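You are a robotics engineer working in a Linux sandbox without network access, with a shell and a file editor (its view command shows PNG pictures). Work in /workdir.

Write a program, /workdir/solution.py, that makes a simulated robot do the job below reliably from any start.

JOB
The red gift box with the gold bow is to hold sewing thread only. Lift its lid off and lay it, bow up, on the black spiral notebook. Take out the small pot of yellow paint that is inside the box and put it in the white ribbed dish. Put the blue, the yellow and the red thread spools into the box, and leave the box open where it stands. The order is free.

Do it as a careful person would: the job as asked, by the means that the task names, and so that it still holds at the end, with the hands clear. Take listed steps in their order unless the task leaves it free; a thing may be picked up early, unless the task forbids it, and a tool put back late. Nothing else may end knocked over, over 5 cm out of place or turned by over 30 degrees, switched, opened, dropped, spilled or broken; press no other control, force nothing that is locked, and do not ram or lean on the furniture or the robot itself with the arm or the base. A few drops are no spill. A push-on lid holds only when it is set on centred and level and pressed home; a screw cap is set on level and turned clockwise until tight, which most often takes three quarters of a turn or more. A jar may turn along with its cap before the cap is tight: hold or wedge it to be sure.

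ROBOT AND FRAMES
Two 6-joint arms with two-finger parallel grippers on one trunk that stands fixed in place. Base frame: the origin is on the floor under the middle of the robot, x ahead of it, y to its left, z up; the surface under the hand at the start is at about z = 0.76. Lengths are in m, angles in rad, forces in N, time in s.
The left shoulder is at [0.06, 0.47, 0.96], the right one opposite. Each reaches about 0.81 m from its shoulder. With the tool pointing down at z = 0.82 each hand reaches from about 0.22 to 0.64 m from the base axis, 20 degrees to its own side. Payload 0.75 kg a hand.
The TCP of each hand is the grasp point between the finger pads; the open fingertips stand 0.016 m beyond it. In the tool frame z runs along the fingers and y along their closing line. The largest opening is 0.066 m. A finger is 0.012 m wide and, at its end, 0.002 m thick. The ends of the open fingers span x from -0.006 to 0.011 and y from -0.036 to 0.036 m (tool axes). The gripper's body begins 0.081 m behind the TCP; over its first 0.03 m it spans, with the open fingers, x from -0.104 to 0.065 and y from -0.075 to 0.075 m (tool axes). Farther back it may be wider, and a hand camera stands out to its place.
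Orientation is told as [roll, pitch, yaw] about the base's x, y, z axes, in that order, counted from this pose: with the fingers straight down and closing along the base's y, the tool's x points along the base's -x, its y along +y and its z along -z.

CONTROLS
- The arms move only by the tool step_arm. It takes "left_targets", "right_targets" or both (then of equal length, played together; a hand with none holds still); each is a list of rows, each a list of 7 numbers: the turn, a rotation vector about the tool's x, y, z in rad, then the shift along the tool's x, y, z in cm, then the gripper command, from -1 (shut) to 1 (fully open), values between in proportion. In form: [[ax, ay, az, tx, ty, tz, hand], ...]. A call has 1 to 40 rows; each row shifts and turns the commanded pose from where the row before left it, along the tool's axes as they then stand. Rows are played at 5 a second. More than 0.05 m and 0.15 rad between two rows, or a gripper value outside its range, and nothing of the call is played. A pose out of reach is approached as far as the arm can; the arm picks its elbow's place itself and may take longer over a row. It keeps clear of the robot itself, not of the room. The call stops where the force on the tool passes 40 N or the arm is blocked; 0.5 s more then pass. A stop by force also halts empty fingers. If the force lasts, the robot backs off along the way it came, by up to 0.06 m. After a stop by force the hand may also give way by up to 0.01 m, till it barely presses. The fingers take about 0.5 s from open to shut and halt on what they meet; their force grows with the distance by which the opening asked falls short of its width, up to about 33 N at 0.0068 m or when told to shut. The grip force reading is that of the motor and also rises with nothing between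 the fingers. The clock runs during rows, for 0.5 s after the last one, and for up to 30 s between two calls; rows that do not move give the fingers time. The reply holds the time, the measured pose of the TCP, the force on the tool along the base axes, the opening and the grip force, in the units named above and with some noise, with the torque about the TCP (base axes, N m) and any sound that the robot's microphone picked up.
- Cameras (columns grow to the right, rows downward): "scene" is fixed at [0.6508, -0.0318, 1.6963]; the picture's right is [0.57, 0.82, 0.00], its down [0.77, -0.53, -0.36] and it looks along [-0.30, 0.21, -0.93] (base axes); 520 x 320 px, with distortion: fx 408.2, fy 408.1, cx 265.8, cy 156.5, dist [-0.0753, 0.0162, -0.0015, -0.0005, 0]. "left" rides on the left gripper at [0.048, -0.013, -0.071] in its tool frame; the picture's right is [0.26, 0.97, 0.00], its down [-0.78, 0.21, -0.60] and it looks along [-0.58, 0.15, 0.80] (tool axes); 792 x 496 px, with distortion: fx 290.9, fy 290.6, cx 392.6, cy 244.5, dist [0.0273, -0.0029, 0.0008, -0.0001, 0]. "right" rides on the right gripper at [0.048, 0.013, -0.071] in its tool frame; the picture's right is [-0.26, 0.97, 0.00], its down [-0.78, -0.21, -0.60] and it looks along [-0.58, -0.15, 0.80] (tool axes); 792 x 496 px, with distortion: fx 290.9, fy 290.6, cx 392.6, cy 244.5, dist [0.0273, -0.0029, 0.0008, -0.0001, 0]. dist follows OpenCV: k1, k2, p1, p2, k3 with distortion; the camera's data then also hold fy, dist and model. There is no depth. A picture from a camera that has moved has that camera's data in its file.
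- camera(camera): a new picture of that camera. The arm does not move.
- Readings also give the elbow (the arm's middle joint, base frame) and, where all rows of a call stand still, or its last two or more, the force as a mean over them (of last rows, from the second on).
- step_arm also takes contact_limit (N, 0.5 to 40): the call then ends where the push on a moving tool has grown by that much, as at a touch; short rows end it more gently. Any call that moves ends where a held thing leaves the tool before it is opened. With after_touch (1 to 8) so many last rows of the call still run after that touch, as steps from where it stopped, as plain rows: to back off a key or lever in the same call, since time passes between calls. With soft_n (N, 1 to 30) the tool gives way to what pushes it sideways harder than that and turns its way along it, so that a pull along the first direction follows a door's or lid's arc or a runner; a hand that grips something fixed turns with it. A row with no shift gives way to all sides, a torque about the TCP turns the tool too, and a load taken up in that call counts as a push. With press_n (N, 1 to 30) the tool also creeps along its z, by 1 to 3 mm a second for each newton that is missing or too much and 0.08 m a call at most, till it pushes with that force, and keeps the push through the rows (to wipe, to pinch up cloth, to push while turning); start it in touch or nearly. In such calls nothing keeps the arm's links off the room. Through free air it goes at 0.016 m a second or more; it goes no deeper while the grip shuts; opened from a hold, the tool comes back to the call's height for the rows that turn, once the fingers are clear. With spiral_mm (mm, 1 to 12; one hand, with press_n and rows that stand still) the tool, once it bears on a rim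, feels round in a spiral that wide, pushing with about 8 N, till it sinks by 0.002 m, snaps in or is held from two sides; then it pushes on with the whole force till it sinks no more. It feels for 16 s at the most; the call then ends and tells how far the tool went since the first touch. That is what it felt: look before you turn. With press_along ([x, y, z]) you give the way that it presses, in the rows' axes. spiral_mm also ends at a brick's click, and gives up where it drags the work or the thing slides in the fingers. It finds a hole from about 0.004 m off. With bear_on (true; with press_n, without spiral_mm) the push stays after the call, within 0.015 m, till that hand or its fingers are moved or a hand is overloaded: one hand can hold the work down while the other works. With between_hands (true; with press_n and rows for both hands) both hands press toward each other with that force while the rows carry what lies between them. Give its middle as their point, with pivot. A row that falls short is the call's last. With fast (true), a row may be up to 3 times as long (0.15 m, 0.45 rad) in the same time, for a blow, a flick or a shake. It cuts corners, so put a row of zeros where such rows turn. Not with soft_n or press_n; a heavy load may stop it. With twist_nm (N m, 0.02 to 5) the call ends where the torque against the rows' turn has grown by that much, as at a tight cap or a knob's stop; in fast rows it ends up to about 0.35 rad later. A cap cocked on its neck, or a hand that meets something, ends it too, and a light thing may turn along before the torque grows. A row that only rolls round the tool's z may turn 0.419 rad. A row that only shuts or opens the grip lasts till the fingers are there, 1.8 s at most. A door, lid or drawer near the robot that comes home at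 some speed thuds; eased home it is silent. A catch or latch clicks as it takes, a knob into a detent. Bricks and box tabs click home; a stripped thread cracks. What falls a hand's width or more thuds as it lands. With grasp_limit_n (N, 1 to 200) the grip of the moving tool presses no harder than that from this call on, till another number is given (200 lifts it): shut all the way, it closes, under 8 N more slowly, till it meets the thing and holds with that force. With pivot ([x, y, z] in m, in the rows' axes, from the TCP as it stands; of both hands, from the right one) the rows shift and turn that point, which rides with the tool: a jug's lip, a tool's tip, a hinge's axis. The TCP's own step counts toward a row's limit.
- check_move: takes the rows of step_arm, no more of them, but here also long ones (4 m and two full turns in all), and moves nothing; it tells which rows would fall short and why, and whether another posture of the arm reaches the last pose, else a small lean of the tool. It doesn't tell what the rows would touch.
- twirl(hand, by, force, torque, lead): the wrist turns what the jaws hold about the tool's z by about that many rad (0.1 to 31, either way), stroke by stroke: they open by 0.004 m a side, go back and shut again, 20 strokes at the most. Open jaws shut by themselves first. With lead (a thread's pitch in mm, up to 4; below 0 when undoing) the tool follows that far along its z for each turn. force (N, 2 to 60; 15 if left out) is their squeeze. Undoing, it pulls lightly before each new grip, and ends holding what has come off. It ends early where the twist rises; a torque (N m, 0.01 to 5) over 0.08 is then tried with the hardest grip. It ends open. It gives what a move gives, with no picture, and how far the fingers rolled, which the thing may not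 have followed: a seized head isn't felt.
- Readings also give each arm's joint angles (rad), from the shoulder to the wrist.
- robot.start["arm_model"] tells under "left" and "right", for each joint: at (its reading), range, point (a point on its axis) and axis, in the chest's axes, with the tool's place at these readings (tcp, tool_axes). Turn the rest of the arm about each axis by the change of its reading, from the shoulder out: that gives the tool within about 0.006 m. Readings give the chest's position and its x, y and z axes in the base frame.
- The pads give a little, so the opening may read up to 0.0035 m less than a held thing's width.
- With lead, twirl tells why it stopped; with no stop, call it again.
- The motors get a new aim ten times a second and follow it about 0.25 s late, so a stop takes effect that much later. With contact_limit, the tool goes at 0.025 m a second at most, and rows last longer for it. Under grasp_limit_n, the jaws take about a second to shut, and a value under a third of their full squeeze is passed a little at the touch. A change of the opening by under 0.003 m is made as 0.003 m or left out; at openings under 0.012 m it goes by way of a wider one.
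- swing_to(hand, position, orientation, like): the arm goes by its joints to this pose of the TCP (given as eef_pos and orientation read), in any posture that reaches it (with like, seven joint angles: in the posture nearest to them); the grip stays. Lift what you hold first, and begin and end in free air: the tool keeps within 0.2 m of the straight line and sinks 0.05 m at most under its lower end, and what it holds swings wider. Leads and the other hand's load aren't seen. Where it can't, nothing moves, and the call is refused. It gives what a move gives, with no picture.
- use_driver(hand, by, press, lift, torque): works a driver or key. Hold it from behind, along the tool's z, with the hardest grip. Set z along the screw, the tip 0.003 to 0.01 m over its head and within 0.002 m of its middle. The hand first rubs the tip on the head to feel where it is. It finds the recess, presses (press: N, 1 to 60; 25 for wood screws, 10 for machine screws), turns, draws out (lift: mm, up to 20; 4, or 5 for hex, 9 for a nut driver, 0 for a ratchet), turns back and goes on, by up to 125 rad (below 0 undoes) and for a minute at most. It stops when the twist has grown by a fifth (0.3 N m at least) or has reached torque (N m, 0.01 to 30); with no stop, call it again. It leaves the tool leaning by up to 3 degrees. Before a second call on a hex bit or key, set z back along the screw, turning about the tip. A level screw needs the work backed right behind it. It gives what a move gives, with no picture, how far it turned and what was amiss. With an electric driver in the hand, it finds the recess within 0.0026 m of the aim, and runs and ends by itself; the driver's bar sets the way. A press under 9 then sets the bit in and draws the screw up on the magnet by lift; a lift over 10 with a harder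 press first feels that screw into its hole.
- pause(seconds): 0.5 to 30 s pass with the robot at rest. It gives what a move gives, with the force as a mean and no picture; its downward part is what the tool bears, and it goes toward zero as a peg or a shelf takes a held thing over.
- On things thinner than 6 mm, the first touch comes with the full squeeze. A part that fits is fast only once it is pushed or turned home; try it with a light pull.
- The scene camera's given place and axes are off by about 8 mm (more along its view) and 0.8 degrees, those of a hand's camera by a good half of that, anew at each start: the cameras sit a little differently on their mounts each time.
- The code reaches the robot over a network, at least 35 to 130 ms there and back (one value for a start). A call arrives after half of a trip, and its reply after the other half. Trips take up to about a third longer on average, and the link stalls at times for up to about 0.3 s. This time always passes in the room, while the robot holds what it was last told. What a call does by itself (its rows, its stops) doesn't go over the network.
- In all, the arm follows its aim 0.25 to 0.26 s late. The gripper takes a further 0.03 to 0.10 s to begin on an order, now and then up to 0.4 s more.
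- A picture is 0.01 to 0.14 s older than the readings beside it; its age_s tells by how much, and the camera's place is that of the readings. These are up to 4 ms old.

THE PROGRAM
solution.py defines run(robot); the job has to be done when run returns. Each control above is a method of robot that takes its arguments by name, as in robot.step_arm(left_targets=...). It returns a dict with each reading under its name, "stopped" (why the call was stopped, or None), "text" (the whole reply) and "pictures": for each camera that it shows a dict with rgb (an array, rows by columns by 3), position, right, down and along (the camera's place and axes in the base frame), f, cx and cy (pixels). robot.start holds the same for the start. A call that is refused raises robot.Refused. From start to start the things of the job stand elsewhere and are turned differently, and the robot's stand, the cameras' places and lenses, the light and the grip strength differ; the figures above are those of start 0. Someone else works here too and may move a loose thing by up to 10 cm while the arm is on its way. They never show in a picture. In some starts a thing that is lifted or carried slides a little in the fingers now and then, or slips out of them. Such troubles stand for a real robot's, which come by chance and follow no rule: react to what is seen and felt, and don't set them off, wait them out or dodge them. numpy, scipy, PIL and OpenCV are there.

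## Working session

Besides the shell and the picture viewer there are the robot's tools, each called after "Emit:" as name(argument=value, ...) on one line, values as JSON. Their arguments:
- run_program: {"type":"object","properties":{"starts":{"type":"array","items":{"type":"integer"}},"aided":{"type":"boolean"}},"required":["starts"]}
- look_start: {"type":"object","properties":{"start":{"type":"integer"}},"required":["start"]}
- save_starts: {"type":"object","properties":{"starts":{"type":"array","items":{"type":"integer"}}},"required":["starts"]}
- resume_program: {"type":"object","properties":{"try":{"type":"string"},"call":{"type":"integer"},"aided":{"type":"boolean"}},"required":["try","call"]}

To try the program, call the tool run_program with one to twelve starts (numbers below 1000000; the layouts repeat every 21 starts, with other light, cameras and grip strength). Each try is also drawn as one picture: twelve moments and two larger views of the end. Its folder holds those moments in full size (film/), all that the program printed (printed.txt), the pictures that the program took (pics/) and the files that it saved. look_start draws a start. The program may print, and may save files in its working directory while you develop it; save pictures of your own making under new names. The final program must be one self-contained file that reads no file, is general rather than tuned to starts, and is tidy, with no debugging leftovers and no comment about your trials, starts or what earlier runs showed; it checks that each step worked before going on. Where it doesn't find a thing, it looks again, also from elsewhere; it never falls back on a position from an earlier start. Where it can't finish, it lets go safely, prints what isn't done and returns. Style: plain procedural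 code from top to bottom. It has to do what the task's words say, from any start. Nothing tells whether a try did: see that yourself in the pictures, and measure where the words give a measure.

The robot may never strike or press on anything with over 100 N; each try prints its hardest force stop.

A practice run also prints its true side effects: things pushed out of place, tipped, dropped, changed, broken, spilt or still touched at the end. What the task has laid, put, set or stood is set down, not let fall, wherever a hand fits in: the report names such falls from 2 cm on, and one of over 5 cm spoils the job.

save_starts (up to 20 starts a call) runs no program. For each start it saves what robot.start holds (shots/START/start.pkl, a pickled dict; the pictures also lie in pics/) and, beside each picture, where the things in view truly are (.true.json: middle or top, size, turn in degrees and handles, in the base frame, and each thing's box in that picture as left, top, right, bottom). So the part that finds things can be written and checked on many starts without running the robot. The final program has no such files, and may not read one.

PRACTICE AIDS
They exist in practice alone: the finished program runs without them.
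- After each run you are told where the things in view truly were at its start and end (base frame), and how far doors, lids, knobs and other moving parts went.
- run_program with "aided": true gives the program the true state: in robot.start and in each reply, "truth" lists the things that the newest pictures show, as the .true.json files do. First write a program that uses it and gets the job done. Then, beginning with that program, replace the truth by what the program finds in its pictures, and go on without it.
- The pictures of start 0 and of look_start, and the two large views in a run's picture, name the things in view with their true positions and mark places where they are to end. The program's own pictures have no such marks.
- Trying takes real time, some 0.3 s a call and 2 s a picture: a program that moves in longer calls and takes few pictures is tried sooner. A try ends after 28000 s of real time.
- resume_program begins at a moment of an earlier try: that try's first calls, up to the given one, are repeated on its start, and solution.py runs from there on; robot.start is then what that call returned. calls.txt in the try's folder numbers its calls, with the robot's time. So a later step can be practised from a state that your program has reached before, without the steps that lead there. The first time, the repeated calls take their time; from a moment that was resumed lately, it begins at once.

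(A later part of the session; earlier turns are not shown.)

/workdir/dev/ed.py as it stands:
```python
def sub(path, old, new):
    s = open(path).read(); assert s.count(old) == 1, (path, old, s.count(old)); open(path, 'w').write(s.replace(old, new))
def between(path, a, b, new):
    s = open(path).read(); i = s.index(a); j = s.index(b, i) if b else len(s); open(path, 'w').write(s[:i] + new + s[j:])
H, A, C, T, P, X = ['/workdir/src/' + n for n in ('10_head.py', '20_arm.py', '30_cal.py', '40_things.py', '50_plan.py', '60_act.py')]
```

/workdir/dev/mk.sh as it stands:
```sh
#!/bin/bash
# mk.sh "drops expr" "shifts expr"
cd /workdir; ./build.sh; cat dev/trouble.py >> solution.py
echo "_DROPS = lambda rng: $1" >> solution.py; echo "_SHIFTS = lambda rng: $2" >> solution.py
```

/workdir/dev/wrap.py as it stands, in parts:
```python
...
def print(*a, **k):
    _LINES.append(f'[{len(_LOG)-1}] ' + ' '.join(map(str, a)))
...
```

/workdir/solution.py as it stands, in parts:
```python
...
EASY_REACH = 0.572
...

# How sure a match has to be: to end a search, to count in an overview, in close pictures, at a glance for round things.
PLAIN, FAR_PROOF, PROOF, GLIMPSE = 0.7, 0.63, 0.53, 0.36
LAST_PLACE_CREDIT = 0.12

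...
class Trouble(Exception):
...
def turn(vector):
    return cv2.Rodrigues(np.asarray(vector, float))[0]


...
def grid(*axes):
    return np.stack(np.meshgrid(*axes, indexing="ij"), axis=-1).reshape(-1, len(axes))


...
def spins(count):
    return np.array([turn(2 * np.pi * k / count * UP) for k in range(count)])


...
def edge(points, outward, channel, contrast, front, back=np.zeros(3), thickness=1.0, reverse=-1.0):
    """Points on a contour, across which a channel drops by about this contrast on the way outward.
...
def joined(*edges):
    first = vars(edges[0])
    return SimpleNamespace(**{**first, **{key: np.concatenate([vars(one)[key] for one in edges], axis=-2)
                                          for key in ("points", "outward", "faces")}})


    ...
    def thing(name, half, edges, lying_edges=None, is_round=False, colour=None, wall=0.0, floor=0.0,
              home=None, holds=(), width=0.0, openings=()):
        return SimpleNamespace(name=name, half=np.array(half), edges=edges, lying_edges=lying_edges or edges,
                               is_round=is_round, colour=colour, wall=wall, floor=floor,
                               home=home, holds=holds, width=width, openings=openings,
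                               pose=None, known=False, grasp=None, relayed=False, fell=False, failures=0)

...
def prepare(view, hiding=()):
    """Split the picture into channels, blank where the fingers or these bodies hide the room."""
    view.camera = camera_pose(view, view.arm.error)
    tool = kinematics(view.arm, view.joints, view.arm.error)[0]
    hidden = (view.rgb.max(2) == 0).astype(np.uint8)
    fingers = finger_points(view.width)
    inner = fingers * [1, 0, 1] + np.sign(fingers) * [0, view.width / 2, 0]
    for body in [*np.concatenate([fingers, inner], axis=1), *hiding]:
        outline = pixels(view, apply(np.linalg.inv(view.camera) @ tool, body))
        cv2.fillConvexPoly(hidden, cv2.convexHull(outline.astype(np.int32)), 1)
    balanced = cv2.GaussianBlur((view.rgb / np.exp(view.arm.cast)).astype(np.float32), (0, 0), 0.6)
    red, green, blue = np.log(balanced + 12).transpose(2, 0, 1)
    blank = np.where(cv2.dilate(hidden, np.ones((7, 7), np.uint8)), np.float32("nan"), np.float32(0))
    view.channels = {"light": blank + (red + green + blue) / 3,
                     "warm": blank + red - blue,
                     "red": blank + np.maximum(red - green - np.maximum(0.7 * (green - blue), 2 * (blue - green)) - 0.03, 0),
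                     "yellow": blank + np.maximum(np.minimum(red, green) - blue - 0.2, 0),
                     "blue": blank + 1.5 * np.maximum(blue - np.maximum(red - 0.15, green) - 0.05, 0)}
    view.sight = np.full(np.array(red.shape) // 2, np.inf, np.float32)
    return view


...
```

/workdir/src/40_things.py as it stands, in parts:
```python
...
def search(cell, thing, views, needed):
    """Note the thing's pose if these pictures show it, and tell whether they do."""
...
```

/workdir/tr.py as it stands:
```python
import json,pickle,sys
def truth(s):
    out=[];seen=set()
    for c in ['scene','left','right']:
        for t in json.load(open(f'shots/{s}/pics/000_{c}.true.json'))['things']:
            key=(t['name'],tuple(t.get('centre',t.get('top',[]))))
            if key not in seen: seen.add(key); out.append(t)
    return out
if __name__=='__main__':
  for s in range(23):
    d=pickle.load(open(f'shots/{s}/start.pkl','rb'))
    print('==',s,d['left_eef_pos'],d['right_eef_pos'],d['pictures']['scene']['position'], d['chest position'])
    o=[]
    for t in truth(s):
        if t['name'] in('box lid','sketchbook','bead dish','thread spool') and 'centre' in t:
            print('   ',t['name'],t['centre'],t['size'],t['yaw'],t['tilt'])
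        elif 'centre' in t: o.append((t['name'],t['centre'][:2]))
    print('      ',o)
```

```bash
cd /workdir && cat src/50_plan.py src/60_act.py
```

```text
# ---------------------------------------------------------------- planning

def along(corners, step=0.005):
    """Points on the way through the corners, too close together for a thin wall to pass between them."""
    lengths = np.r_[0, np.cumsum(np.linalg.norm(np.diff(corners, axis=0), axis=1))]
    marks = np.union1d(lengths, np.arange(0, lengths[-1], step))
    return np.transpose([np.interp(marks, lengths, axis) for axis in np.transpose(corners)])


def hand_points(arm, width):
    """Points on the edges of the fingers and of the hand's body."""
    outlines = [0.001 * np.c_[[x0, x1, x1, x0, x0], arm.side * np.array([y0, y0, y1, y1, y0]), [z] * 5]
                for x0, x1, y0, y1, z in BODY]
    return np.concatenate([along(line) for line in [*finger_points(width).reshape(6, -1, 3), *outlines]])


def distance(thing, points):
    """How far the points lie outside the thing."""
    def corner(across, up):
        return np.hypot(np.maximum(across, 0), np.maximum(up, 0)) + np.minimum(np.maximum(across, up), 0)

    x, y, z = np.moveaxis(apply(np.linalg.inv(thing.pose).astype(np.float32), points), -1, 0)
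    half_x, half_y, half_z = thing.half.tolist()
    across = np.hypot(x, y) - half_x if thing.is_round else corner(np.abs(x) - half_x, np.abs(y) - half_y)
    outside = corner(across, np.abs(z) - half_z)
    if thing.wall:
        return np.maximum(outside, -corner(across + thing.wall, thing.floor - half_z - z))
    if thing.name == "lid":
        return np.minimum(outside, corner(corner(np.abs(x) - 0.043, np.abs(y) - 0.01), np.abs(z - 0.025) - 0.013))
    return outside


def others(cell, thing):
    return [one for one in cell.things.values() if one is not thing and one.known]


def room_at(cell, thing, points):
    """How far each point lies from everything but this thing."""
    return np.min([np.ones(len(points)), *(distance(one, points) for one in others(cell, thing))], axis=0)


def clearance(cell, thing, poses, points):
    """How near these points come, at each pose, to the table and to everything but this thing."""
    points = apply(poses.astype(np.float32), points.astype(np.float32))
    nearest = points[..., 2].min(1) - TABLE
    for one in others(cell, thing):
        near = np.linalg.norm(poses[:, :3, 3] - one.pose[:3, 3], axis=1) < 0.15 + np.linalg.norm(one.half)
        nearest[near] = np.minimum(nearest[near], distance(one, points[near]).min(1))
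    return nearest


def rate(cell, arm, thing, hands, points, needed):
    """The merit of hand poses: room around the hand first, then an upright hand and an unwound wrist."""
    way = wrist_way(arm, hands)
    reach = np.linalg.norm(way + (0.035 if thing.name == "lid" else 0.005) * UP, axis=1)
    bend, roll = wrist_angles(arm, hands)
    tilt = np.arccos(np.clip(-hands[:, 2, 2], -1, 1))
    usable = ((reach < WRIST_REACH) & (bend > 0.2) & (roll < 2.2) & (tilt < 0.95)
              & (np.sum(hands[:, :2, 2] * unit(way[:, :2]), axis=1) > -0.4)
              & (np.abs(hands[:, 2, 1]) < MOST_SLANT))
    room = np.full(len(hands), -1.0)
    room[usable] = clearance(cell, thing, hands[usable], points)
    strain = 0.004 * tilt + 0.0005 * roll + 0.25 * np.maximum(reach - EASY_REACH, 0)
    poor_sight = 0.02 * np.maximum(hands[:, 2, 0], 0)
    merit = np.interp(room, [-0.002, 0.001, 0.006, 0.025], [-0.06, 0.001, 0.0066, 0.0085]) - strain - poor_sight
    return np.where(room >= needed, merit, -np.inf)


def home_places(thing):
    """The poses in which to release the thing in its home, and a liking for each.

    Where the hand doesn't fit in any lower, the pot may be released a little above the dish's floor.
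    """
    home = thing.home
    rise_by = (home.floor - home.half[2] if home.wall else home.half[2]) + thing.half[2]
    across = np.arange(-0.04, 0.041, 0.008) if home.name == "box" else [0.0]
    offsets = grid(across, across, np.arange(0.0, 0.01, 0.003) if home.name == "dish" else [0.0])
    poses = home.pose @ poses_at(offsets + rise_by * UP, spins(72 if home.is_round else 4))
    return poses, (poses - home.pose)[:, :3, 3] @ [0.045, -0.02, -1.0] + rise_by


def spare_places(cell, thing):
    """Poses on bare table where both arms reach the thing, and a liking for each."""
    places = grid(np.arange(0.28, 0.47, 0.015), np.arange(-0.12, 0.17, 0.015), [TABLE])
    spots = poses_at(places, spins(1))
    patch = np.concatenate([share * (thing.half[0] + 0.012) * circle(12) for share in (0.3, 0.65, 1.0)])
    rough = [np.std(sample(view, "light", projections_of(view, spots), patch), axis=1) for view in cell.overview]
    bare = np.sum(np.array(rough) < 0.05, axis=0) >= 2
    room = room_at(cell, thing, places + 0.01 * UP) - thing.half[0]
    stretch = np.max([np.linalg.norm(places[:, :2] - arm.shoulder[:2], axis=1) for arm in cell.arms], axis=0)
    liking = 0.1 * np.minimum(room, 0.04) - 0.1 * np.maximum(stretch - EASY_REACH, 0) - 0.01 * np.abs(places[:, 0] - 0.35)
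    best = [k for k in np.argsort(-liking) if bare[k] and room[k] > 0.01][:4]
    poses, liking = poses_at(places[best] + thing.half[2] * UP, spins(24)), np.repeat(liking[best], 24)
    if has_toppled(thing):
        lying = np.concatenate([turn(yaw * UP) @ turn([0.0, -np.pi / 2, 0.0]) @ spins(24) for yaw in (-0.5, 0.0, 0.5)])
        poses = np.r_[poses, poses_at(places[best] + thing.half[0] * UP, lying)]
        liking = np.r_[liking, np.repeat(liking, 3) - 0.03]
    return poses, liking


def best_place(cell, arm, thing, grasp, places, needed):
    """The merit of the best of the places for this grasp, and the thing's pose there."""
    poses, liking = places
    if not len(poses):
        return -np.inf, None
    points = np.r_[hand_points(arm, thing.openings[1]), apply(np.linalg.inv(grasp), hull_points(thing, (0, 1)))]
    merit = rate(cell, arm, thing, poses @ grasp, points, needed) + liking
    return merit.max(), poses[merit.argmax()]


def best_grasp(cell, thing, places, needed):
    """The arm, the turn of the thing's frame and the hand's pose in that frame that serve best, or None."""
    turns = spins(72 if thing.is_round else 2)
    if thing.name.endswith("spool"):
        turns = np.r_[turns, turns @ DOWN]
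    turns = poses_at(np.zeros((1, 3)), turns)
    tilts = np.radians(np.arange(-177, 180, 6) if has_toppled(thing) else np.arange(-51, 52, 3))
    best, plan = -np.inf, None
    for arm, hold, tilt in itertools.product(cell.arms, thing.holds, tilts):
        grasp = hand_pose(hold * UP, 0.0, tilt) @ frame(position=-PAD)
        picks = rate(cell, arm, thing, thing.pose @ turns @ grasp, hand_points(arm, thing.openings[0]), needed)
        if np.isfinite(picks.max()):
            merit = picks.max() + best_place(cell, arm, thing, grasp, places, needed)[0] - 0.3 * hold
            if merit > best:
                best, plan = merit, (arm, turns[picks.argmax()], grasp)
    return plan


def options(cell, thing):
    """Where to take the thing and with how much room: home if that goes well, else first to a spare place."""
    yield True, home_places(thing), 0.004
    if not thing.relayed:
        yield False, spare_places(cell, thing), 0.004
    yield True, home_places(thing), -0.001 if thing.relayed else 0.001
    yield False, spare_places(cell, thing), 0.001


# ---------------------------------------------------------------- looking

def holds_load(arm):
    return bool(arm.held) and arm.width > 0.5 * arm.held.width


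def load_points(arm):
    """The outline of what the hand holds, in the tool's frame."""
    return [apply(np.linalg.inv(arm.held.grasp), 1.08 * hull_points(arm.held))] if arm.held else []


def survey(cell, scatter):
    """Pictures of the whole work area, taken by each hand that is free."""
    views = []
    for arm in cell.arms[::-1]:
        for place, heading, tilt in SURVEY * (not arm.held):
            offset = scatter * cell.random.uniform(-1, 1, 3)
            travel(cell, arm, overview_pose(arm, place + offset * [0.04, 0.04, 0], heading + 25 * offset[2], tilt))
            views.append(take_view(cell, arm))
    return views


def look_for(cell, things, turned=0.0):
    """Look at the first thing's place from three sides, and return those of the things that don't show."""
    place = things[0].pose[:3, 3]
    arm = min(cell.arms, key=lambda arm: np.linalg.norm(place - arm.shoulder) - 0.1 * arm.side + bool(arm.held))
    dx, dy, _ = place - arm.shoulder
    views = []
    for heading, tilt in ((-0.7, 0.1), (0.0, 0.0), (0.7, 0.1)):
        pose = hand_pose([*place[:2], TABLE + 0.03], np.arctan2(dy, dx) + heading + turned, tilt)
        pose = leaned(arm, pose @ frame(position=[0.03, 0.0, -0.19]), pose[:3, 3], EASY_REACH)
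        travel(cell, arm, at_height(pose, max(pose[2, 3], CRUISE)))
        views.append(prepare(take_view(cell, arm), load_points(arm)))
    return [thing for thing in things if not search(cell, thing, views, PROOF)]


def standing_in(box, thing):
    return at_height(box.pose, TABLE + box.floor + thing.half[2])


def hints(cell, thing):
    """Poses at which a lost thing may be: its last one, one in the box, and those that new overviews suggest."""
    if thing.pose is not None:
        yield thing.pose
    if thing.is_round and thing.home:
        yield standing_in(cell.things["box"], thing)
    for _ in range(2):
        cell.overview = [prepare(view) for view in survey(cell, 1.0)]
        yield from (pose for _, pose in candidates(cell, thing, cell.overview)[:2])


def find(cell, *things):
    """Look for things near the first one's last place, and follow every hint of those that don't show there."""
    for thing in things if things[0].pose is None else look_for(cell, things):
        for thing.pose in hints(cell, thing):
            if not look_for(cell, [thing], cell.random.uniform(-0.9, 0.9)):
                break
        else:
            raise Trouble(f"the {thing.name} was not found")


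def inspect(cell, home):
    """Look for a home and for what is believed to rest there."""
    find(cell, home, *[thing for thing in cell.things.values() if thing.home is home and is_home(thing)])


def is_home(thing):
    home = thing.home
    if not (thing.known and home.known):
        return False
    local = np.linalg.inv(home.pose) @ thing.pose
    off = np.abs(local[:3, 3])
    if home.name == "notebook":
        return off[0] < 0.02 and off[1] < 0.04 and off[2] < 0.028 and tilt_of(local) < 0.07
    if home.name == "dish":
        return np.hypot(*off[:2]) < 0.018 and off[2] < 0.02 and tilt_of(local) < 0.3
    return max(off[:2]) < 0.055 and off[2] < 0.035


def note_closed_box(cell):
    """Till the lid has been lifted, the box stands under it."""
    lid, box = cell.things["lid"], cell.things["box"]
    if lid.grasp is None:
        box.pose, box.known = frame(turn(yaw_of(lid.pose) * UP), [*lid.pose[:2, 3], TABLE + box.half[2]]), True


def get_bearings(cell):
    """Calibrate the arms, find what shows, and take the height of the table from the closed box."""
    lid = cell.things["lid"]
    views = survey(cell, 0.0)
    for _ in range(2):
        if calibrate(cell, views) >= 80:
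            break
        views += survey(cell, 1.0)
    for arm in cell.arms:
        arm.cast = colour_cast([view for view in views if view.arm is arm])
    cell.overview = [prepare(view) for view in views]
    if not search(cell, lid, cell.overview, FAR_PROOF):
        find(cell, lid)
    too_high = lid.pose[2, 3] - (TABLE + 0.0855)
    for arm in cell.arms:
        arm.error[10] -= too_high
    for view in cell.overview:
        view.camera = camera_pose(view, view.arm.error)
    lid.pose = shifted(lid.pose, -too_high * UP)
    note_closed_box(cell)
    for thing in cell.things.values():
        if thing.name not in ("lid", "box", "pot"):
            search(cell, thing, cell.overview, FAR_PROOF)


def glance(cell, thing, view):
    """Tell whether one close picture shows the thing where it should be, and if so correct its pose."""
    limit_sight(cell, thing, view)
    pose = refine_at_rest(cell, thing, thing.pose, [view])
    print(' . glance', thing.name, np.round(1000 * (pose - thing.pose)[:3, 3], 1), 'sure %.2f' % sureness(thing, pose, [view]))  # DEV
    needed = GLIMPSE if thing.is_round else PROOF
    shows = sureness(thing, pose, [view]) > needed and np.linalg.norm((pose - thing.pose)[:3, 3]) < 0.012
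    if shows:
        thing.pose = pose
    return shows


def check_load(cell, arm, view):
    """Make sure that the thing is still held, and see whether it has slid down or swung between the pads."""
    thing, tool = arm.held, tool_pose(arm)
    if not holds_load(arm):
        raise Trouble(f"the {thing.name} has left the hand")
    level = unit(np.cross(UP, tool[:3, 1]))
    pads = frame(np.transpose([level, tool[:3, 1], np.cross(level, tool[:3, 1])]), apply(tool, PAD[None])[0])
    before = tool @ np.linalg.inv(thing.grasp)
    swings = np.linspace(-0.16, 0.16, 9) if thing.is_round else np.linspace(-0.4, 0.4, 21)
    steps = grid(np.linspace(-0.003, 0.003, 7), [-0.0015, 0.0, 0.0015], np.arange(-0.004, 0.022, 0.001), [0], swings, [0])
    poses = nudged(before, steps, pads)
    doubt = 1 + 0.08 * np.linalg.norm(steps / [0.004, 0.004, 0.01, 1, 0.2, 1], axis=1)
    pose = poses[np.argmax(evidence(thing, poses, [view], 0.0006 if thing.is_round else 0.001) / doubt)]
    _FITS.append(dict(at=view.call, name=thing.name, start=before, pose=pose, calls=[view.call], held=True, errors=[x.error.copy() for x in cell.arms]))  # DEV
    print(' . load', thing.name, np.round(1000 * pads[:3, :3].T @ (pose - before)[:3, 3], 1), np.round(np.degrees(pads[:3, :3].T @ turn_between(before, pose)), 1), 'sure %.2f -> %.2f' % (sureness(thing, before, [view]), sureness(thing, pose, [view])), 'w', arm.width)  # DEV
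    if sureness(thing, pose, [view]) > max(0.5, 1.4 * sureness(thing, before, [view])):
        # A round thing that has swung a little rights itself as it is set down.
        thing.grasp = np.linalg.inv(frame(before[:3, :3], pose[:3, 3]) if thing.is_round else pose) @ tool


# ---------------------------------------------------------------- moving things

def viewpoint(pose, height):
    """A pose at this height over a grasp, drawn back so that the camera has the place in sight."""
    back = 0.6 * UP - pose[:3, 2]
    return shifted(pose, back / back[2] * (height - pose[2, 3]))


def pick_up(cell, thing, arm, turned, grasp):
    def target():
        return thing.pose @ turned @ grasp

    def look_again():
        if not glance(cell, thing, prepare(take_view(cell, arm))):
            raise Trouble(f"the {thing.name} is not where it was")

    def go_down(pose):
        if lower(cell, arm, pose) > 0.005:
            raise Trouble(f"something is in the way down to the {thing.name}")

    arm.grip = grip_for(thing.openings[0])
    stretch = reach_of(arm, shifted(target(), (0.035 if thing.name == "lid" else 0.005) * UP))
    travel(cell, arm, viewpoint(target(), max(target()[2, 3] + 0.08, 0.9)), CRUISE, stretch)
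    look_again()
    move(cell, arm, at_height(raised(target(), 0.06), tool_pose(arm)[2, 3]))
    go_down(raised(target(), 0.03))
    play(cell, arm, still_rows(arm, 2))
    look_again()
    go_down(target())
    print(' . at grasp', np.round(1000 * (tool_pose(arm) - target())[:3, 3], 1), np.round(np.degrees(turn_between(target(), tool_pose(arm))), 1))  # DEV
    set_opening(cell, arm, 0.0)
    print(' . width', arm.width)  # DEV
    if not -0.005 < arm.width - thing.width < 0.007:
        raise Trouble(f"the fingers did not close on the {thing.name}")
    arm.held, thing.known = thing, False
    thing.grasp = np.linalg.inv(thing.pose @ turned) @ tool_pose(arm)
    rise(cell, arm, tool_pose(arm)[2, 3] + 0.045)
    check_load(cell, arm, prepare(take_view(cell, arm)))


def carry_over(cell, arm, goal, at_home):
    """Carry the load, no higher than needed, to where the camera sees the goal and any rim around it."""
    thing, home = arm.held, arm.held.home
    start, end = tool_pose(arm), goal @ thing.grasp
    beside_load = [home.half[0] - 0.03, 0.075 * arm.side if home.name == "dish" else 0.0, 0.0]
    rim = frame(end[:3, :3], home.pose[:3, 3] + home.half[2] * UP) @ frame(position=beside_load)
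    points = np.concatenate([hand_points(arm, arm.width), *load_points(arm)])
    for height in [*np.arange(max(start[2, 3], end[2, 3] + 0.045), CRUISE, 0.01), CRUISE]:
        stop = viewpoint(rim if at_home and home.wall else end, height)
        path = [*poses_between(arm, at_height(start, height), stop, 0.01),
                *poses_between(arm, stop, at_height(end, height), 0.01)]
        if clearance(cell, thing, np.array(path), points).min() > 0.02:
            break
    travel(cell, arm, stop, height, reach_of(arm, shifted(end, 0.005 * UP)))


def is_near(poses, pose):
    return np.abs((poses - pose)[..., :3, :] * [1, 1, 1, 20]).max(axis=(-2, -1)) < 0.35


def choose_place(cell, arm, to_home, earlier):
    """Whether the held thing can go home, and the pose to set it down in, near the earlier choice if that serves."""
    thing = arm.held
    for at_home in (True, False) if to_home and thing.home.known else (False,):
        poses, liking = home_places(thing) if at_home else spare_places(cell, thing)
        places = poses, liking + 0.02 * is_near(poses, earlier)
        merit, goal = best_place(cell, arm, thing, thing.grasp, places, -0.003 if at_home else 0.002)
        if np.isfinite(merit):
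            return at_home, goal
    raise Trouble(f"there is no room to set the {thing.name} down")


def put_down(cell, arm, to_home):
    """Set the held thing down in its home or on a spare place. Tell which it was."""
    thing, home = arm.held, arm.held.home
    at_home, goal = choose_place(cell, arm, to_home, np.eye(4))
    found_anew = False
    for _ in range(4):
        carry_over(cell, arm, goal, at_home)
        view = take_view(cell, arm)
        check_load(cell, arm, prepare(view))
        lost = at_home and home.wall and not glance(cell, home, prepare(view, load_points(arm))) and not found_anew
        if lost:
            inspect(cell, home)
            home.pose, found_anew = at_height(home.pose, TABLE + home.half[2]), True
        earlier = goal
        at_home, goal = choose_place(cell, arm, to_home, earlier)
        if is_near(goal, earlier) and not lost:
            break
    else:
        raise Trouble(f"no steady place was seen for the {thing.name}")
    end = shifted(goal @ thing.grasp, -0.001 * UP)
    print(' . goal', thing.name, np.round(1000 * (goal - home.pose)[:3, 3]), 'room %.1f reach %.3f heading %.0f' % (1000 * clearance(cell, thing, (goal @ thing.grasp)[None], np.r_[hand_points(arm, thing.openings[1]), apply(np.linalg.inv(thing.grasp), hull_points(thing, (0, 1)))])[0], reach_of(arm, end), np.degrees(yaw_of(end @ frame(DOWN)))))  # DEV
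    move(cell, arm, at_height(raised(end, 0.045), tool_pose(arm)[2, 3]))
    left = lower(cell, arm, end)
    print(' . at place', np.round(1000 * (tool_pose(arm) - end)[:3, 3], 1), np.round(np.degrees(turn_between(end, tool_pose(arm))), 1), at_home)  # DEV
    if left > 0.02:
        raise Trouble(f"something is in the way down for the {thing.name}")
    arm.held, thing.pose, thing.known, thing.fell = None, goal, True, False
    set_opening(cell, arm, thing.openings[1])
    rise(cell, arm, CRUISE)
    return at_home


def fetch(cell, thing):
    """Take a thing one leg of its way home, and look where it has come to rest."""
    for to_home, places, needed in options(cell, thing):
        plan = best_grasp(cell, thing, places, needed)
        if plan:
            break
    else:
        raise Trouble(f"no hand gets at the {thing.name}")
    print(' . plan', thing.name, plan[0].name, 'home' if to_home else 'spare', needed, 'tilt %.0f hold %.4f' % (np.degrees(np.arcsin(-plan[2][2, 0])), (plan[2] @ [*PAD, 1])[2]))  # DEV
    pick_up(cell, thing, *plan)
    thing.relayed = not put_down(cell, plan[0], to_home)
    if thing.relayed:
        find(cell, thing)
    else:
        inspect(cell, thing.home)
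        if not is_home(thing):
            raise Trouble(f"the {thing.name} does not rest in its place as it should")


def let_go(cell, arm):
    """Set down what the hand still holds, on bare table or else where it is, and get the hand clear."""
    thing = arm.held
    if holds_load(arm):
        with attempt():
            rise(cell, arm, tool_pose(arm)[2, 3] + 0.045)
            put_down(cell, arm, False)
    if arm.held:
        thing.pose, thing.fell = tool_pose(arm) @ np.linalg.inv(thing.grasp), True
        if holds_load(arm):
            with attempt():
                lower(cell, arm, shifted(tool_pose(arm), (TABLE + thing.half[2] - thing.pose[2, 3]) * UP))
        arm.held = None
    if arm.grip == -1:
        set_opening(cell, arm, arm.width + 0.012)
    with attempt():
        rise(cell, arm, CRUISE)


# ---------------------------------------------------------------- the job

def undone(cell):
    """The things that aren't home. The lid and the pot are also set down anew where they have fallen into place."""
    return [thing for thing in cell.things.values()
            if thing.home and (not is_home(thing) or thing.fell and thing.home.name != "box")]


def next_thing(cell):
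    """First a thing that is lost, then the lid and the pot while they are at the box, then what has failed least."""
    def rank(thing):
        if not thing.known:
            return -1 if thing.name == "pot" and thing.pose is None else -2
        at_box = np.linalg.norm((thing.pose - box.pose)[:2, 3]) < 0.1
        return -1 if at_box and thing.home is not box else thing.failures

    box = cell.things["box"]
    return min(undone(cell), key=rank, default=None)


def advance(cell, thing):
    """Do the next step that brings the thing home."""
    box = cell.things["box"]
    if thing.name == "pot" and thing.pose is None:
        thing.pose = standing_in(box, thing)
        find(cell, box, thing)
    elif not thing.known:
        find(cell, thing)
    elif not thing.home.known:
        find(cell, thing.home)
    else:
        note_closed_box(cell)
        fetch(cell, thing)


def work(cell):
    for _ in range(MOST_STEPS):
        thing = next_thing(cell)
        if thing and thing.failures == MOST_FAILURES:
            return
        try:
            if thing:
                advance(cell, thing)
                continue
            for name in ("notebook", "dish", "box"):
                inspect(cell, cell.things[name])
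            if not undone(cell):
                return
        except Trouble as trouble:
            print(f"Trouble: {trouble}.")
            for arm in cell.arms:
                let_go(cell, arm)
            if thing:
                thing.known, thing.failures = False, thing.failures + 1


def run(robot):
    cell = SimpleNamespace(robot=robot, arms=[make_arm(robot.start, name) for name in ("left", "right")],
                           things=make_things(), overview=[], random=np.random.default_rng(0))
    take_readings(cell, robot.start)
    with attempt():
        get_bearings(cell)
        work(cell)
        for arm in cell.arms:
            park(cell, arm)
    for thing in undone(cell):
        print(f"Not done: the {thing.name} is not set in its place, the {thing.home.name}.")
```

```bash
cd /workdir && cat src/*.py | grep -v '# DEV$' | awk 'length > 120 {print NR": "length": "$0}'; python - <<'E'
import ast,re
s=''.join(l for f in sorted(__import__('glob').glob('/workdir/src/*.py')) for l in open(f) if not l.rstrip().endswith('# DEV'))
t=ast.parse(s)
names=[n.name for n in t.body if isinstance(n,(ast.FunctionDef,ast.ClassDef))]
for n in t.body:
    if isinstance(n,ast.Assign):
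        for x in ast.walk(n.targets[0]):
            if isinstance(x,ast.Name): names.append(x.id)
for n in names:
    c=len(re.findall(r'\b'+n+r'\b',s))
    if c<2: print('unused',n)
E
python -m pyflakes --version 2>&1 | head -1
```

```text
491: 124:     thread = joined(edge(0.014 * around + (0.0215 - flange_thickness) * ends, ends - around, colour, 0.3, ends, -near_side),
611: 125:                      "red": blank + np.maximum(red - green - np.maximum(0.7 * (green - blue), 2 * (blue - green)) - 0.03, 0),
629: 124:             view.sight = np.minimum(view.sight, np.where(entries.max(-1) < leaves, stops + 0.005, np.inf), dtype=np.float32)
731: 122:         yield spins(16)[:16 if thing.name == "pot" else 8] @ turn([0.0, np.pi / 2, 0.0]), [radius + 0.002, radius + 0.011]
871: 122:     liking = 0.1 * np.minimum(room, 0.04) - 0.1 * np.maximum(stretch - EASY_REACH, 0) - 0.01 * np.abs(places[:, 0] - 0.35)
1049: 122:     steps = grid(np.linspace(-0.003, 0.003, 7), [-0.0015, 0.0, 0.0015], np.arange(-0.004, 0.022, 0.001), [0], swings, [0])
unused run
python3.13: No module named pyflakes
```

```bash
cd /workdir && python - <<'E'
import sys; sys.path.insert(0,'dev')
from ed import *
sub(T,'''    thread = joined(edge(0.014 * around + (0.0215 - flange_thickness) * ends, ends - around, colour, 0.3, ends, -near_side),
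''','''    under_flange = 0.014 * around + (0.0215 - flange_thickness) * ends
    thread = joined(edge(under_flange, ends - around, colour, 0.3, ends, -near_side),
''')
sub(T,'''    view.channels = {"light": blank + (red + green + blue) / 3,
                     "warm": blank + red - blue,
                     "red": blank + np.maximum(red - green - np.maximum(0.7 * (green - blue), 2 * (blue - green)) - 0.03, 0),
''','''    off_red = np.maximum(0.7 * (green - blue), 2 * (blue - green))
    view.channels = {"light": blank + (red + green + blue) / 3,
                     "warm": blank + red - blue,
                     "red": blank + np.maximum(red - green - off_red - 0.03, 0),
''')
sub(T,'''            view.sight = np.minimum(view.sight, np.where(entries.max(-1) < leaves, stops + 0.005, np.inf), dtype=np.float32)
''','''            depths = np.where(entries.max(-1) < leaves, stops + 0.005, np.inf)
            view.sight = np.minimum(view.sight, depths, dtype=np.float32)
''')
sub(T,'''        yield spins(16)[:16 if thing.name == "pot" else 8] @ turn([0.0, np.pi / 2, 0.0]), [radius + 0.002, radius + 0.011]
''','''        headings = spins(16)[:16 if thing.name == "pot" else 8]
        yield headings @ turn([0.0, np.pi / 2, 0.0]), [radius + 0.002, radius + 0.011]
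''')
sub(P,'''    liking = 0.1 * np.minimum(room, 0.04) - 0.1 * np.maximum(stretch - EASY_REACH, 0) - 0.01 * np.abs(places[:, 0] - 0.35)
''','''    liking = 0.1 * (np.minimum(room, 0.04) - np.maximum(stretch - EASY_REACH, 0)) - 0.01 * np.abs(places[:, 0] - 0.35)
''')
sub(X,'''    steps = grid(np.linspace(-0.003, 0.003, 7), [-0.0015, 0.0, 0.0015], np.arange(-0.004, 0.022, 0.001), [0], swings, [0])
''','''    slides = np.arange(-0.004, 0.022, 0.001)
    steps = grid(np.linspace(-0.003, 0.003, 7), [-0.0015, 0.0, 0.0015], slides, [0], swings, [0])
''')
sub(H,'''# How sure a match has to be: to end a search, to count in an overview, in close pictures, at a glance for round things.
PLAIN, FAR_PROOF, PROOF, GLIMPSE = 0.7, 0.63, 0.53, 0.36
''','''# How sure a match has to be: to end a search, in an overview, in close pictures, at a glance at a round thing.
PLAIN, FAR_PROOF, PROOF, GLIMPSE = 0.7, 0.63, 0.53, 0.36
''')
E
cat src/*.py | grep -v '# DEV$' | awk 'length > 120 {print NR": "length}'
bash dev/mk.sh "{n: round(rng.uniform(0.2,0.9),2) for n in [['pot'],['blue spool'],['lid'],['red spool','yellow spool']][rng.integers(4)]}" "{}"; tail -5 solution.py; (OMP_NUM_THREADS=1 timeout 200 python dev/fake.py "range(2)" 1.5 5 0.03 | tail -8); tail -3 solution.py
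```

```text
_run2 = run
def run(robot):
    _setup(robot); _run2(robot)
_DROPS = lambda rng: {n: round(rng.uniform(0.2,0.9),2) for n in [['pot'],['blue spool'],['lid'],['red spool','yellow spool']][rng.integers(4)]}
_SHIFTS = lambda rng: {}
0 23s 359 OK SHIFT yellow [ 0.01 -0.02] | DROP blue [0.42 0.08 0.78]  | !the left arm stopped: the held thing left the tool. | !the red is not where it was. | DROP blue [0.4  0.19 0.78]  | !the left arm stopped: the held thing left the tool.
1 17s 345 OK DROP red [ 0.32 -0.04  0.78]  | !the left arm stopped: the held thing left the tool.
    _setup(robot); _run2(robot)
_DROPS = lambda rng: {n: round(rng.uniform(0.2,0.9),2) for n in [['pot'],['blue spool'],['lid'],['red spool','yellow spool']][rng.integers(4)]}
_SHIFTS = lambda rng: {}
```

Emit:
run_program(starts=[231,233,235,237,239,241], aided=true)

```text
start 231: the program ran to its end; ended at 554 s after 360 calls; force stops 0; side effects: none; picture: runs/026_start231/film.png
truly, at the start (base frame, m): box lid middle [0.5, 0.1, 0.857], turned -90.0 degrees; sketchbook middle [0.5, 0.29, 0.766], turned -90.0 degrees; bead dish top [0.55, -0.04, 0.768], turned -90.0 degrees; thread spool middle [0.403, -0.119, 0.781], turned 126.0 degrees; thread spool middle [0.412, -0.024, 0.781], turned 156.0 degrees; thread spool middle [0.381, 0.127, 0.781], turned -36.0 degrees; spare gift box middle [0.5, 0.1, 0.808], turned -90.0 degrees; moss bag middle [0.339, -0.25, 0.77]; silicone finger cap middle [0.548, 0.407, 0.767], turned 161.0 degrees; bead dish middle [0.55, -0.04, 0.783], turned -90.0 degrees; silicone finger cap middle [0.6, 0.423, 0.767], turned -137.0 degrees; display base middle [0.55, -0.135, 0.766], turned -90.0 degrees; silicone finger cap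 middle [0.63, 0.501, 0.767], turned -161.0 degrees
truly, at the end (base frame, m): box lid middle [0.503, 0.287, 0.799], turned 0.0 degrees; sketchbook middle [0.5, 0.29, 0.766], turned -90.0 degrees; yellow paint pot middle [0.55, -0.041, 0.789], turned -175.0 degrees; bead dish top [0.55, -0.04, 0.768], turned -90.0 degrees; thread spool middle [0.496, 0.111, 0.785], turned 105.0 degrees; spare box top [0.498, 0.101, 0.764], turned -90.0 degrees; thread spool middle [0.461, 0.057, 0.778], turned -90.0 degrees; thread spool middle [0.53, 0.108, 0.785], turned -16.0 degrees; moss bag middle [0.339, -0.25, 0.77]; silicone finger cap middle [0.548, 0.407, 0.767], turned 161.0 degrees; silicone finger cap middle [0.6, 0.423, 0.767], turned -137.0 degrees; paint rag middle [0.608, -0.367, 0.761], its own corners [[0.498, -0.274, 0.761], [0.513, -0.471, 0.761], [0.711, -0.457, 0.761], [0.696, -0.26, 0.761]], 100% lying open
truly, parts that move: doll head turns from 0 (shut) to 90 (open) degrees: 0 at the start, 0 to 0 on the way, 0 at the end; glue gun trigger turns from 0 (shut) to 17 (open) degrees: -0 at the start, -0 to -0 on the way, -0 at the end; glue gun switch slides from 0 (shut) to 8 (open) mm: 8 at the start, 8 to 8 on the way, 8 at the end; glue gun stand turns from 70 (shut) to 0 (open) degrees: 0 at the start, 0 to 0 on the way, 0 at the end
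[-1] PLAN {'red spool': 0.71, 'yellow spool': 0.7} {}
[288] MADE-UP DROP yellow spool [0.444 0.079 0.927]
[288] Trouble: the left arm stopped: the held thing left the tool.

start 233: the program ran to its end; ended at 685 s after 454 calls; force stops 0; side effects: none; picture: runs/026_start233/film.png
truly, at the start (base frame, m): box lid middle [0.5, 0.1, 0.857], turned -90.0 degrees; sketchbook middle [0.364, 0.314, 0.766], turned -10.0 degrees; bead dish top [0.55, -0.04, 0.768], turned -90.0 degrees; thread spool middle [0.456, -0.065, 0.781], turned -104.0 degrees; thread spool middle [0.427, -0.12, 0.781], turned 80.0 degrees; thread spool middle [0.387, -0.059, 0.781], turned 44.0 degrees; spare gift box middle [0.5, 0.1, 0.808], turned -90.0 degrees; moss bag middle [0.339, -0.25, 0.77]; bead dish middle [0.55, -0.04, 0.783], turned -90.0 degrees; display base middle [0.55, -0.135, 0.766], turned -90.0 degrees; silicone finger cap middle [0.548, 0.408, 0.767], turned 161.0 degrees; silicone finger cap middle [0.6, 0.423, 0.767], turned -137.0 degrees
truly, at the end (base frame, m): box lid middle [0.364, 0.307, 0.799], turned -11.0 degrees; sketchbook middle [0.364, 0.314, 0.766], turned -10.0 degrees; yellow paint pot middle [0.551, -0.038, 0.789], turned -123.0 degrees; bead dish top [0.55, -0.04, 0.768], turned -90.0 degrees; thread spool middle [0.498, 0.066, 0.785], turned -126.0 degrees; spare box top [0.5, 0.1, 0.764], turned -91.0 degrees; thread spool middle [0.493, 0.1, 0.785], turned 38.0 degrees; thread spool middle [0.539, 0.093, 0.785], turned 98.0 degrees; moss bag middle [0.339, -0.25, 0.77]; silicone finger cap middle [0.548, 0.408, 0.767], turned 161.0 degrees; silicone finger cap middle [0.6, 0.423, 0.767], turned -137.0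 degrees; paint rag middle [0.608, -0.367, 0.761], its own corners [[0.498, -0.274, 0.761], [0.513, -0.471, 0.761], [0.711, -0.457, 0.761], [0.696, -0.26, 0.761]], 100% lying open
truly, parts that move: doll head turns from 0 (shut) to 90 (open) degrees: 0 at the start, 0 to 0 on the way, 0 at the end; glue gun trigger turns from 0 (shut) to 17 (open) degrees: -0 at the start, -0 to -0 on the way, -0 at the end; glue gun switch slides from 0 (shut) to 8 (open) mm: 8 at the start, 8 to 8 on the way, 8 at the end; glue gun stand turns from 70 (shut) to 0 (open) degrees: 0 at the start, 0 to 0 on the way, 0 at the end; doll right arm turns from 0 (shut) to 60 (open) degrees: -0 at the start, -0 to -0 on the way, -0 at the end; loaded glue stick slides from 0 (shut) to 110 (open) mm: 0 at the start, 0 to 0 on the way, 0 at the end
[-1] PLAN {'lid': 0.48} {}
[52] MADE-UP DROP lid [0.405 0.23  0.941]
[52] Trouble: the left arm stopped: the held thing left the tool.
[387] Trouble: the lid is not where it was.

start 235: the program ran to its end; ended at 296 s after 149 calls; force stops 0; side effects: none; picture: runs/026_start235/film.png
truly, at the start (base frame, m): box lid middle [0.5, 0.1, 0.857], turned -90.0 degrees; sketchbook middle [0.381, 0.264, 0.766], turned -90.0 degrees; bead dish top [0.55, -0.04, 0.768], turned -90.0 degrees; thread spool middle [0.372, 0.055, 0.781], turned -142.0 degrees; thread spool middle [0.363, -0.151, 0.781], turned 92.0 degrees; thread spool middle [0.342, -0.008, 0.781], turned 91.0 degrees; moss bag middle [0.339, -0.25, 0.77]; spare gift box middle [0.5, 0.1, 0.808], turned -90.0 degrees; bead dish middle [0.55, -0.04, 0.783], turned -90.0 degrees; display base middle [0.55, -0.135, 0.766], turned -90.0 degrees; silicone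 finger cap middle [0.548, 0.407, 0.767], turned 161.0 degrees; silicone finger cap middle [0.6, 0.423, 0.767], turned -137.0 degrees
truly, at the end (base frame, m): box lid middle [0.381, 0.269, 0.799], turned 0.0 degrees; sketchbook middle [0.381, 0.264, 0.766], turned -90.0 degrees; yellow paint pot middle [0.459, 0.072, 0.785], turned -91.0 degrees; bead dish top [0.55, -0.04, 0.768], turned -90.0 degrees; thread spool middle [0.372, 0.055, 0.781], turned -142.0 degrees; spare box top [0.5, 0.1, 0.764], turned -90.0 degrees; thread spool middle [0.363, -0.151, 0.781], turned 92.0 degrees; thread spool middle [0.342, -0.008, 0.781], turned 91.0 degrees; moss bag middle [0.339, -0.25, 0.77]; silicone finger cap middle [0.548, 0.407, 0.767], turned 161.0 degrees; silicone finger cap middle [0.6, 0.423, 0.767], turned -137.0 degrees; paint rag middle [0.608, -0.367, 0.761], its own corners [[0.498, -0.274, 0.761], [0.513, -0.471, 0.761], [0.711, -0.457, 0.761], [0.696, -0.26, 0.761]], 100% lying open
truly, parts that move: doll head turns from 0 (shut) to 90 (open) degrees: 0 at the start, 0 to 0 on the way, 0 at the end; glue gun trigger turns from 0 (shut) to 17 (open) degrees: -0 at the start, -0 to -0 on the way, -0 at the end; glue gun switch slides from 0 (shut) to 8 (open) mm: 8 at the start, 8 to 8 on the way, 8 at the end; glue gun stand turns from 70 (shut) to 0 (open) degrees: 0 at the start, 0 to 0 on the way, 0 at the end
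ft arm stopped: the held thing left the tool.
[124] Trouble: no hand gets at the pot.
[130] Trouble: no hand gets at the pot.
[136] Trouble: no hand gets at the pot.
[142] Trouble: no hand gets at the pot.
[148] Trouble: no hand gets at the pot.
[149] Not done: the pot is not set in its place, the dish.
[149] Not done: the blue spool is not set in its place, the box.
[149] Not done: the yellow spool is not set in its place, the box.
[149] Not done: the red spool is not set in its place, the box.

start 237: the program ran to its end; ended at 307 s after 149 calls; force stops 0; side effects: none; picture: runs/026_start237/film.png
truly, at the start (base frame, m): box lid middle [0.5, 0.15, 0.857], turned -90.0 degrees; sketchbook middle [0.435, 0.326, 0.766], turned -96.0 degrees; bead dish top [0.55, 0.01, 0.768], turned -90.0 degrees; thread spool middle [0.349, -0.001, 0.781], turned 18.0 degrees; thread spool middle [0.408, -0.003, 0.781], turned 84.0 degrees; thread spool middle [0.394, 0.078, 0.781], turned 20.0 degrees; spare gift box middle [0.5, 0.15, 0.808], turned -90.0 degrees; moss bag middle [0.339, -0.2, 0.77]; bead dish middle [0.55, 0.01, 0.783], turned -90.0 degrees; display base middle [0.55, -0.085, 0.766], turned -90.0 degrees; glue trimming middle [0.702, 0.138, 0.761], its own corners [[0.688, 0.15, 0.761], [0.703, 0.132, 0.761], [0.714, 0.13, 0.761], [0.716, 0.137, 0.761]], 100% lying open
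truly, at the end (base frame, m): box lid middle [0.437, 0.321, 0.799], turned -9.0 degrees; sketchbook middle [0.435, 0.326, 0.766], turned -96.0 degrees; yellow paint pot middle [0.472, 0.119, 0.785], turned -92.0 degrees; bead dish top [0.55, 0.01, 0.768], turned -90.0 degrees; thread spool middle [0.349, -0.001, 0.781], turned 18.0 degrees; spare box top [0.501, 0.15, 0.764], turned -92.0 degrees; thread spool middle [0.408, -0.003, 0.781], turned 84.0 degrees; thread spool middle [0.394, 0.078, 0.781], turned 20.0 degrees; moss bag middle [0.339, -0.2, 0.77]; silicone finger cap middle [0.548, 0.457, 0.767], turned 161.0 degrees; spare gift box middle [0.501, 0.15, 0.808], turned -92.0 degrees; silicone finger cap middle [0.6, 0.473, 0.767], turned -137.0 degrees
truly, parts that move: doll head turns from 0 (shut) to 90 (open) degrees: 0 at the start, 0 to 0 on the way, 0 at the end; glue gun trigger turns from 0 (shut) to 17 (open) degrees: -0 at the start, -0 to -0 on the way, -0 at the end; glue gun switch slides from 0 (shut) to 8 (open) mm: 8 at the start, 8 to 8 on the way, 8 at the end; loaded glue stick slides from 0 (shut) to 110 (open) mm: 0 at the start, 0 to 0 on the way, 0 at the end; glue gun stand turns from 70 (shut) to 0 (open) degrees: 0 at the start, 0 to 0 on the way, 0 at the end; doll right arm turns from 0 (shut) to 60 (open) degrees: -0 at the start, -0 to -0 on the way, -0 at the end
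ft arm stopped: the held thing left the tool.
[124] Trouble: no hand gets at the pot.
[130] Trouble: no hand gets at the pot.
[136] Trouble: no hand gets at the pot.
[142] Trouble: no hand gets at the pot.
[148] Trouble: no hand gets at the pot.
[149] Not done: the pot is not set in its place, the dish.
[149] Not done: the blue spool is not set in its place, the box.
[149] Not done: the yellow spool is not set in its place, the box.
[149] Not done: the red spool is not set in its place, the box.

start 239: the program ran to its end; ended at 608 s after 397 calls; force stops 0; side effects: spare box lid was dropped, not set down; box lid was let fall 12 cm into its place; picture: runs/026_start239/film.png
truly, at the start (base frame, m): box lid middle [0.5, 0.1, 0.857], turned -90.0 degrees; sketchbook middle [0.508, 0.271, 0.766], turned 89.0 degrees; bead dish top [0.528, -0.025, 0.768], turned 90.0 degrees; thread spool middle [0.383, -0.052, 0.781], turned -65.0 degrees; thread spool middle [0.483, -0.214, 0.781], turned 178.0 degrees; thread spool middle [0.403, 0.039, 0.781], turned -103.0 degrees; moss bag middle [0.339, -0.25, 0.77]; spare gift box middle [0.5, 0.1, 0.808], turned -90.0 degrees; bead dish middle [0.528, -0.025, 0.783], turned 90.0 degrees; display base middle [0.55, -0.135, 0.766], turned -90.0 degrees; silicone finger cap middle [0.548, 0.408, 0.767], turned 161.0 degrees; silicone finger cap middle [0.6, 0.423, 0.767], turned -137.0 degrees
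truly, at the end (base frame, m): box lid middle [0.51, 0.272, 0.799], turned -3.0 degrees; sketchbook middle [0.508, 0.271, 0.766], turned 89.0 degrees; yellow paint pot middle [0.528, -0.024, 0.789], turned -120.0 degrees; bead dish top [0.528, -0.025, 0.768], turned 90.0 degrees; thread spool middle [0.538, 0.1, 0.785], turned -15.0 degrees; spare box top [0.499, 0.101, 0.764], turned -91.0 degrees; thread spool middle [0.499, 0.1, 0.785], turned -92.0 degrees; thread spool middle [0.498, 0.061, 0.785], turned 162.0 degrees; moss bag middle [0.339, -0.25, 0.77]; silicone finger cap middle [0.548, 0.408, 0.767], turned 161.0 degrees; silicone finger cap middle [0.6, 0.423, 0.767], turned -137.0 degrees
truly, parts that move: doll head turns from 0 (shut) to 90 (open) degrees: 0 at the start, 0 to 0 on the way, 0 at the end; glue gun trigger turns from 0 (shut) to 17 (open) degrees: -0 at the start, -0 to -0 on the way, -0 at the end; glue gun switch slides from 0 (shut) to 8 (open) mm: 8 at the start, 8 to 8 on the way, 8 at the end; glue gun stand turns from 70 (shut) to 0 (open) degrees: 0 at the start, 0 to 0 on the way, 0 at the end
[-1] PLAN {'lid': 0.88} {}
[52] MADE-UP DROP lid [0.496 0.272 0.943]
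[52] Trouble: the left arm stopped: the held thing left the tool.

start 241: the program ran to its end; ended at 550 s after 355 calls; force stops 0; side effects: none; picture: runs/026_start241/film.png
truly, at the start (base frame, m): box lid middle [0.5, 0.1, 0.857], turned -90.0 degrees; sketchbook middle [0.5, 0.29, 0.766], turned -90.0 degrees; bead dish top [0.55, -0.04, 0.768], turned -90.0 degrees; thread spool middle [0.342, -0.03, 0.781], turned 169.0 degrees; thread spool middle [0.428, -0.156, 0.781], turned -81.0 degrees; thread spool middle [0.359, 0.042, 0.781], turned 172.0 degrees; moss bag middle [0.339, -0.25, 0.77]; bead dish middle [0.55, -0.04, 0.783], turned -90.0 degrees; display base middle [0.55, -0.135, 0.766], turned -90.0 degrees; spare gift box middle [0.5, 0.1, 0.808], turned -90.0 degrees; silicone finger cap middle [0.548, 0.408, 0.767], turned 161.0 degrees
truly, at the end (base frame, m): box lid middle [0.503, 0.286, 0.799], turned 0.0 degrees; sketchbook middle [0.5, 0.29, 0.766], turned -90.0 degrees; yellow paint pot middle [0.55, -0.039, 0.789], turned -78.0 degrees; bead dish top [0.55, -0.04, 0.768], turned -90.0 degrees; thread spool middle [0.516, 0.102, 0.785], turned -131.0 degrees; spare box top [0.5, 0.101, 0.764], turned -90.0 degrees; thread spool middle [0.474, 0.1, 0.785], turned 3.0 degrees; thread spool middle [0.499, 0.132, 0.785], turned -153.0 degrees; moss bag middle [0.339, -0.25, 0.77]; silicone finger cap middle [0.548, 0.408, 0.767], turned 161.0 degrees; silicone finger cap middle [0.6, 0.423, 0.767], turned -137.0 degrees
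truly, parts that move: doll head turns from 0 (shut) to 90 (open) degrees: 0 at the start, 0 to 0 on the way, 0 at the end; doll right arm turns from 0 (shut) to 60 (open) degrees: -0 at the start, -0 to -0 on the way, -0 at the end; glue gun trigger turns from 0 (shut) to 17 (open) degrees: -0 at the start, -0 to -0 on the way, -0 at the end; glue gun switch slides from 0 (shut) to 8 (open) mm: 8 at the start, 8 to 8 on the way, 8 at the end; glue gun stand turns from 70 (shut) to 0 (open) degrees: 0 at the start, 0 to 0 on the way, 0 at the end; doll left arm turns from 0 (shut) to 60 (open) degrees: -0 at the start, -0 to -0 on the way, -0 at the end; loaded glue stick slides from 0 (shut) to 110 (open) mm: 0 at the start, 0 to 0 on the way, 0 at the end
[-1] PLAN {'pot': 0.5} {}
[105] MADE-UP DROP pot [0.325 0.056 0.923]
[105] Trouble: the left arm stopped: the held thing left the tool.
```

```bash
cd /workdir && ls runs | wc -l; for d in runs/0{17,18,19,20,21,22,23,24,25}_*; do [ -f $d/printed.txt ] && grep -h ' load ' $d/printed.txt | python -c "
import sys,re
for l in sys.stdin:
    m=re.search(r'load (.*?) \[(.*?)\] \[(.*?)\] sure (\S+) -> (\S+)',l)
    if not m: continue
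    v=[float(x) for x in m[2].split()]; r=[float(x) for x in m[3].split()]
    if (abs(v[2])>4.5 or abs(r[1])>8) and float(m[5])>max(.5,1.4*float(m[4])): print('$d',l.strip())
"; done; grep -l "left the tool\|left the hand" runs/*/printed.txt | while read f; do grep -q MADE-UP $f || echo natural $f; done; cat runs/026_start235/printed.txt | cut -c1-170 | sed -n 10,40p
```

```text
116
natural runs/014_start44/printed.txt
natural runs/014_start48/printed.txt
natural runs/014_start50/printed.txt
natural runs/026_start235/printed.txt
natural runs/026_start237/printed.txt
[149] Not done: the red spool is not set in its place, the box.
```

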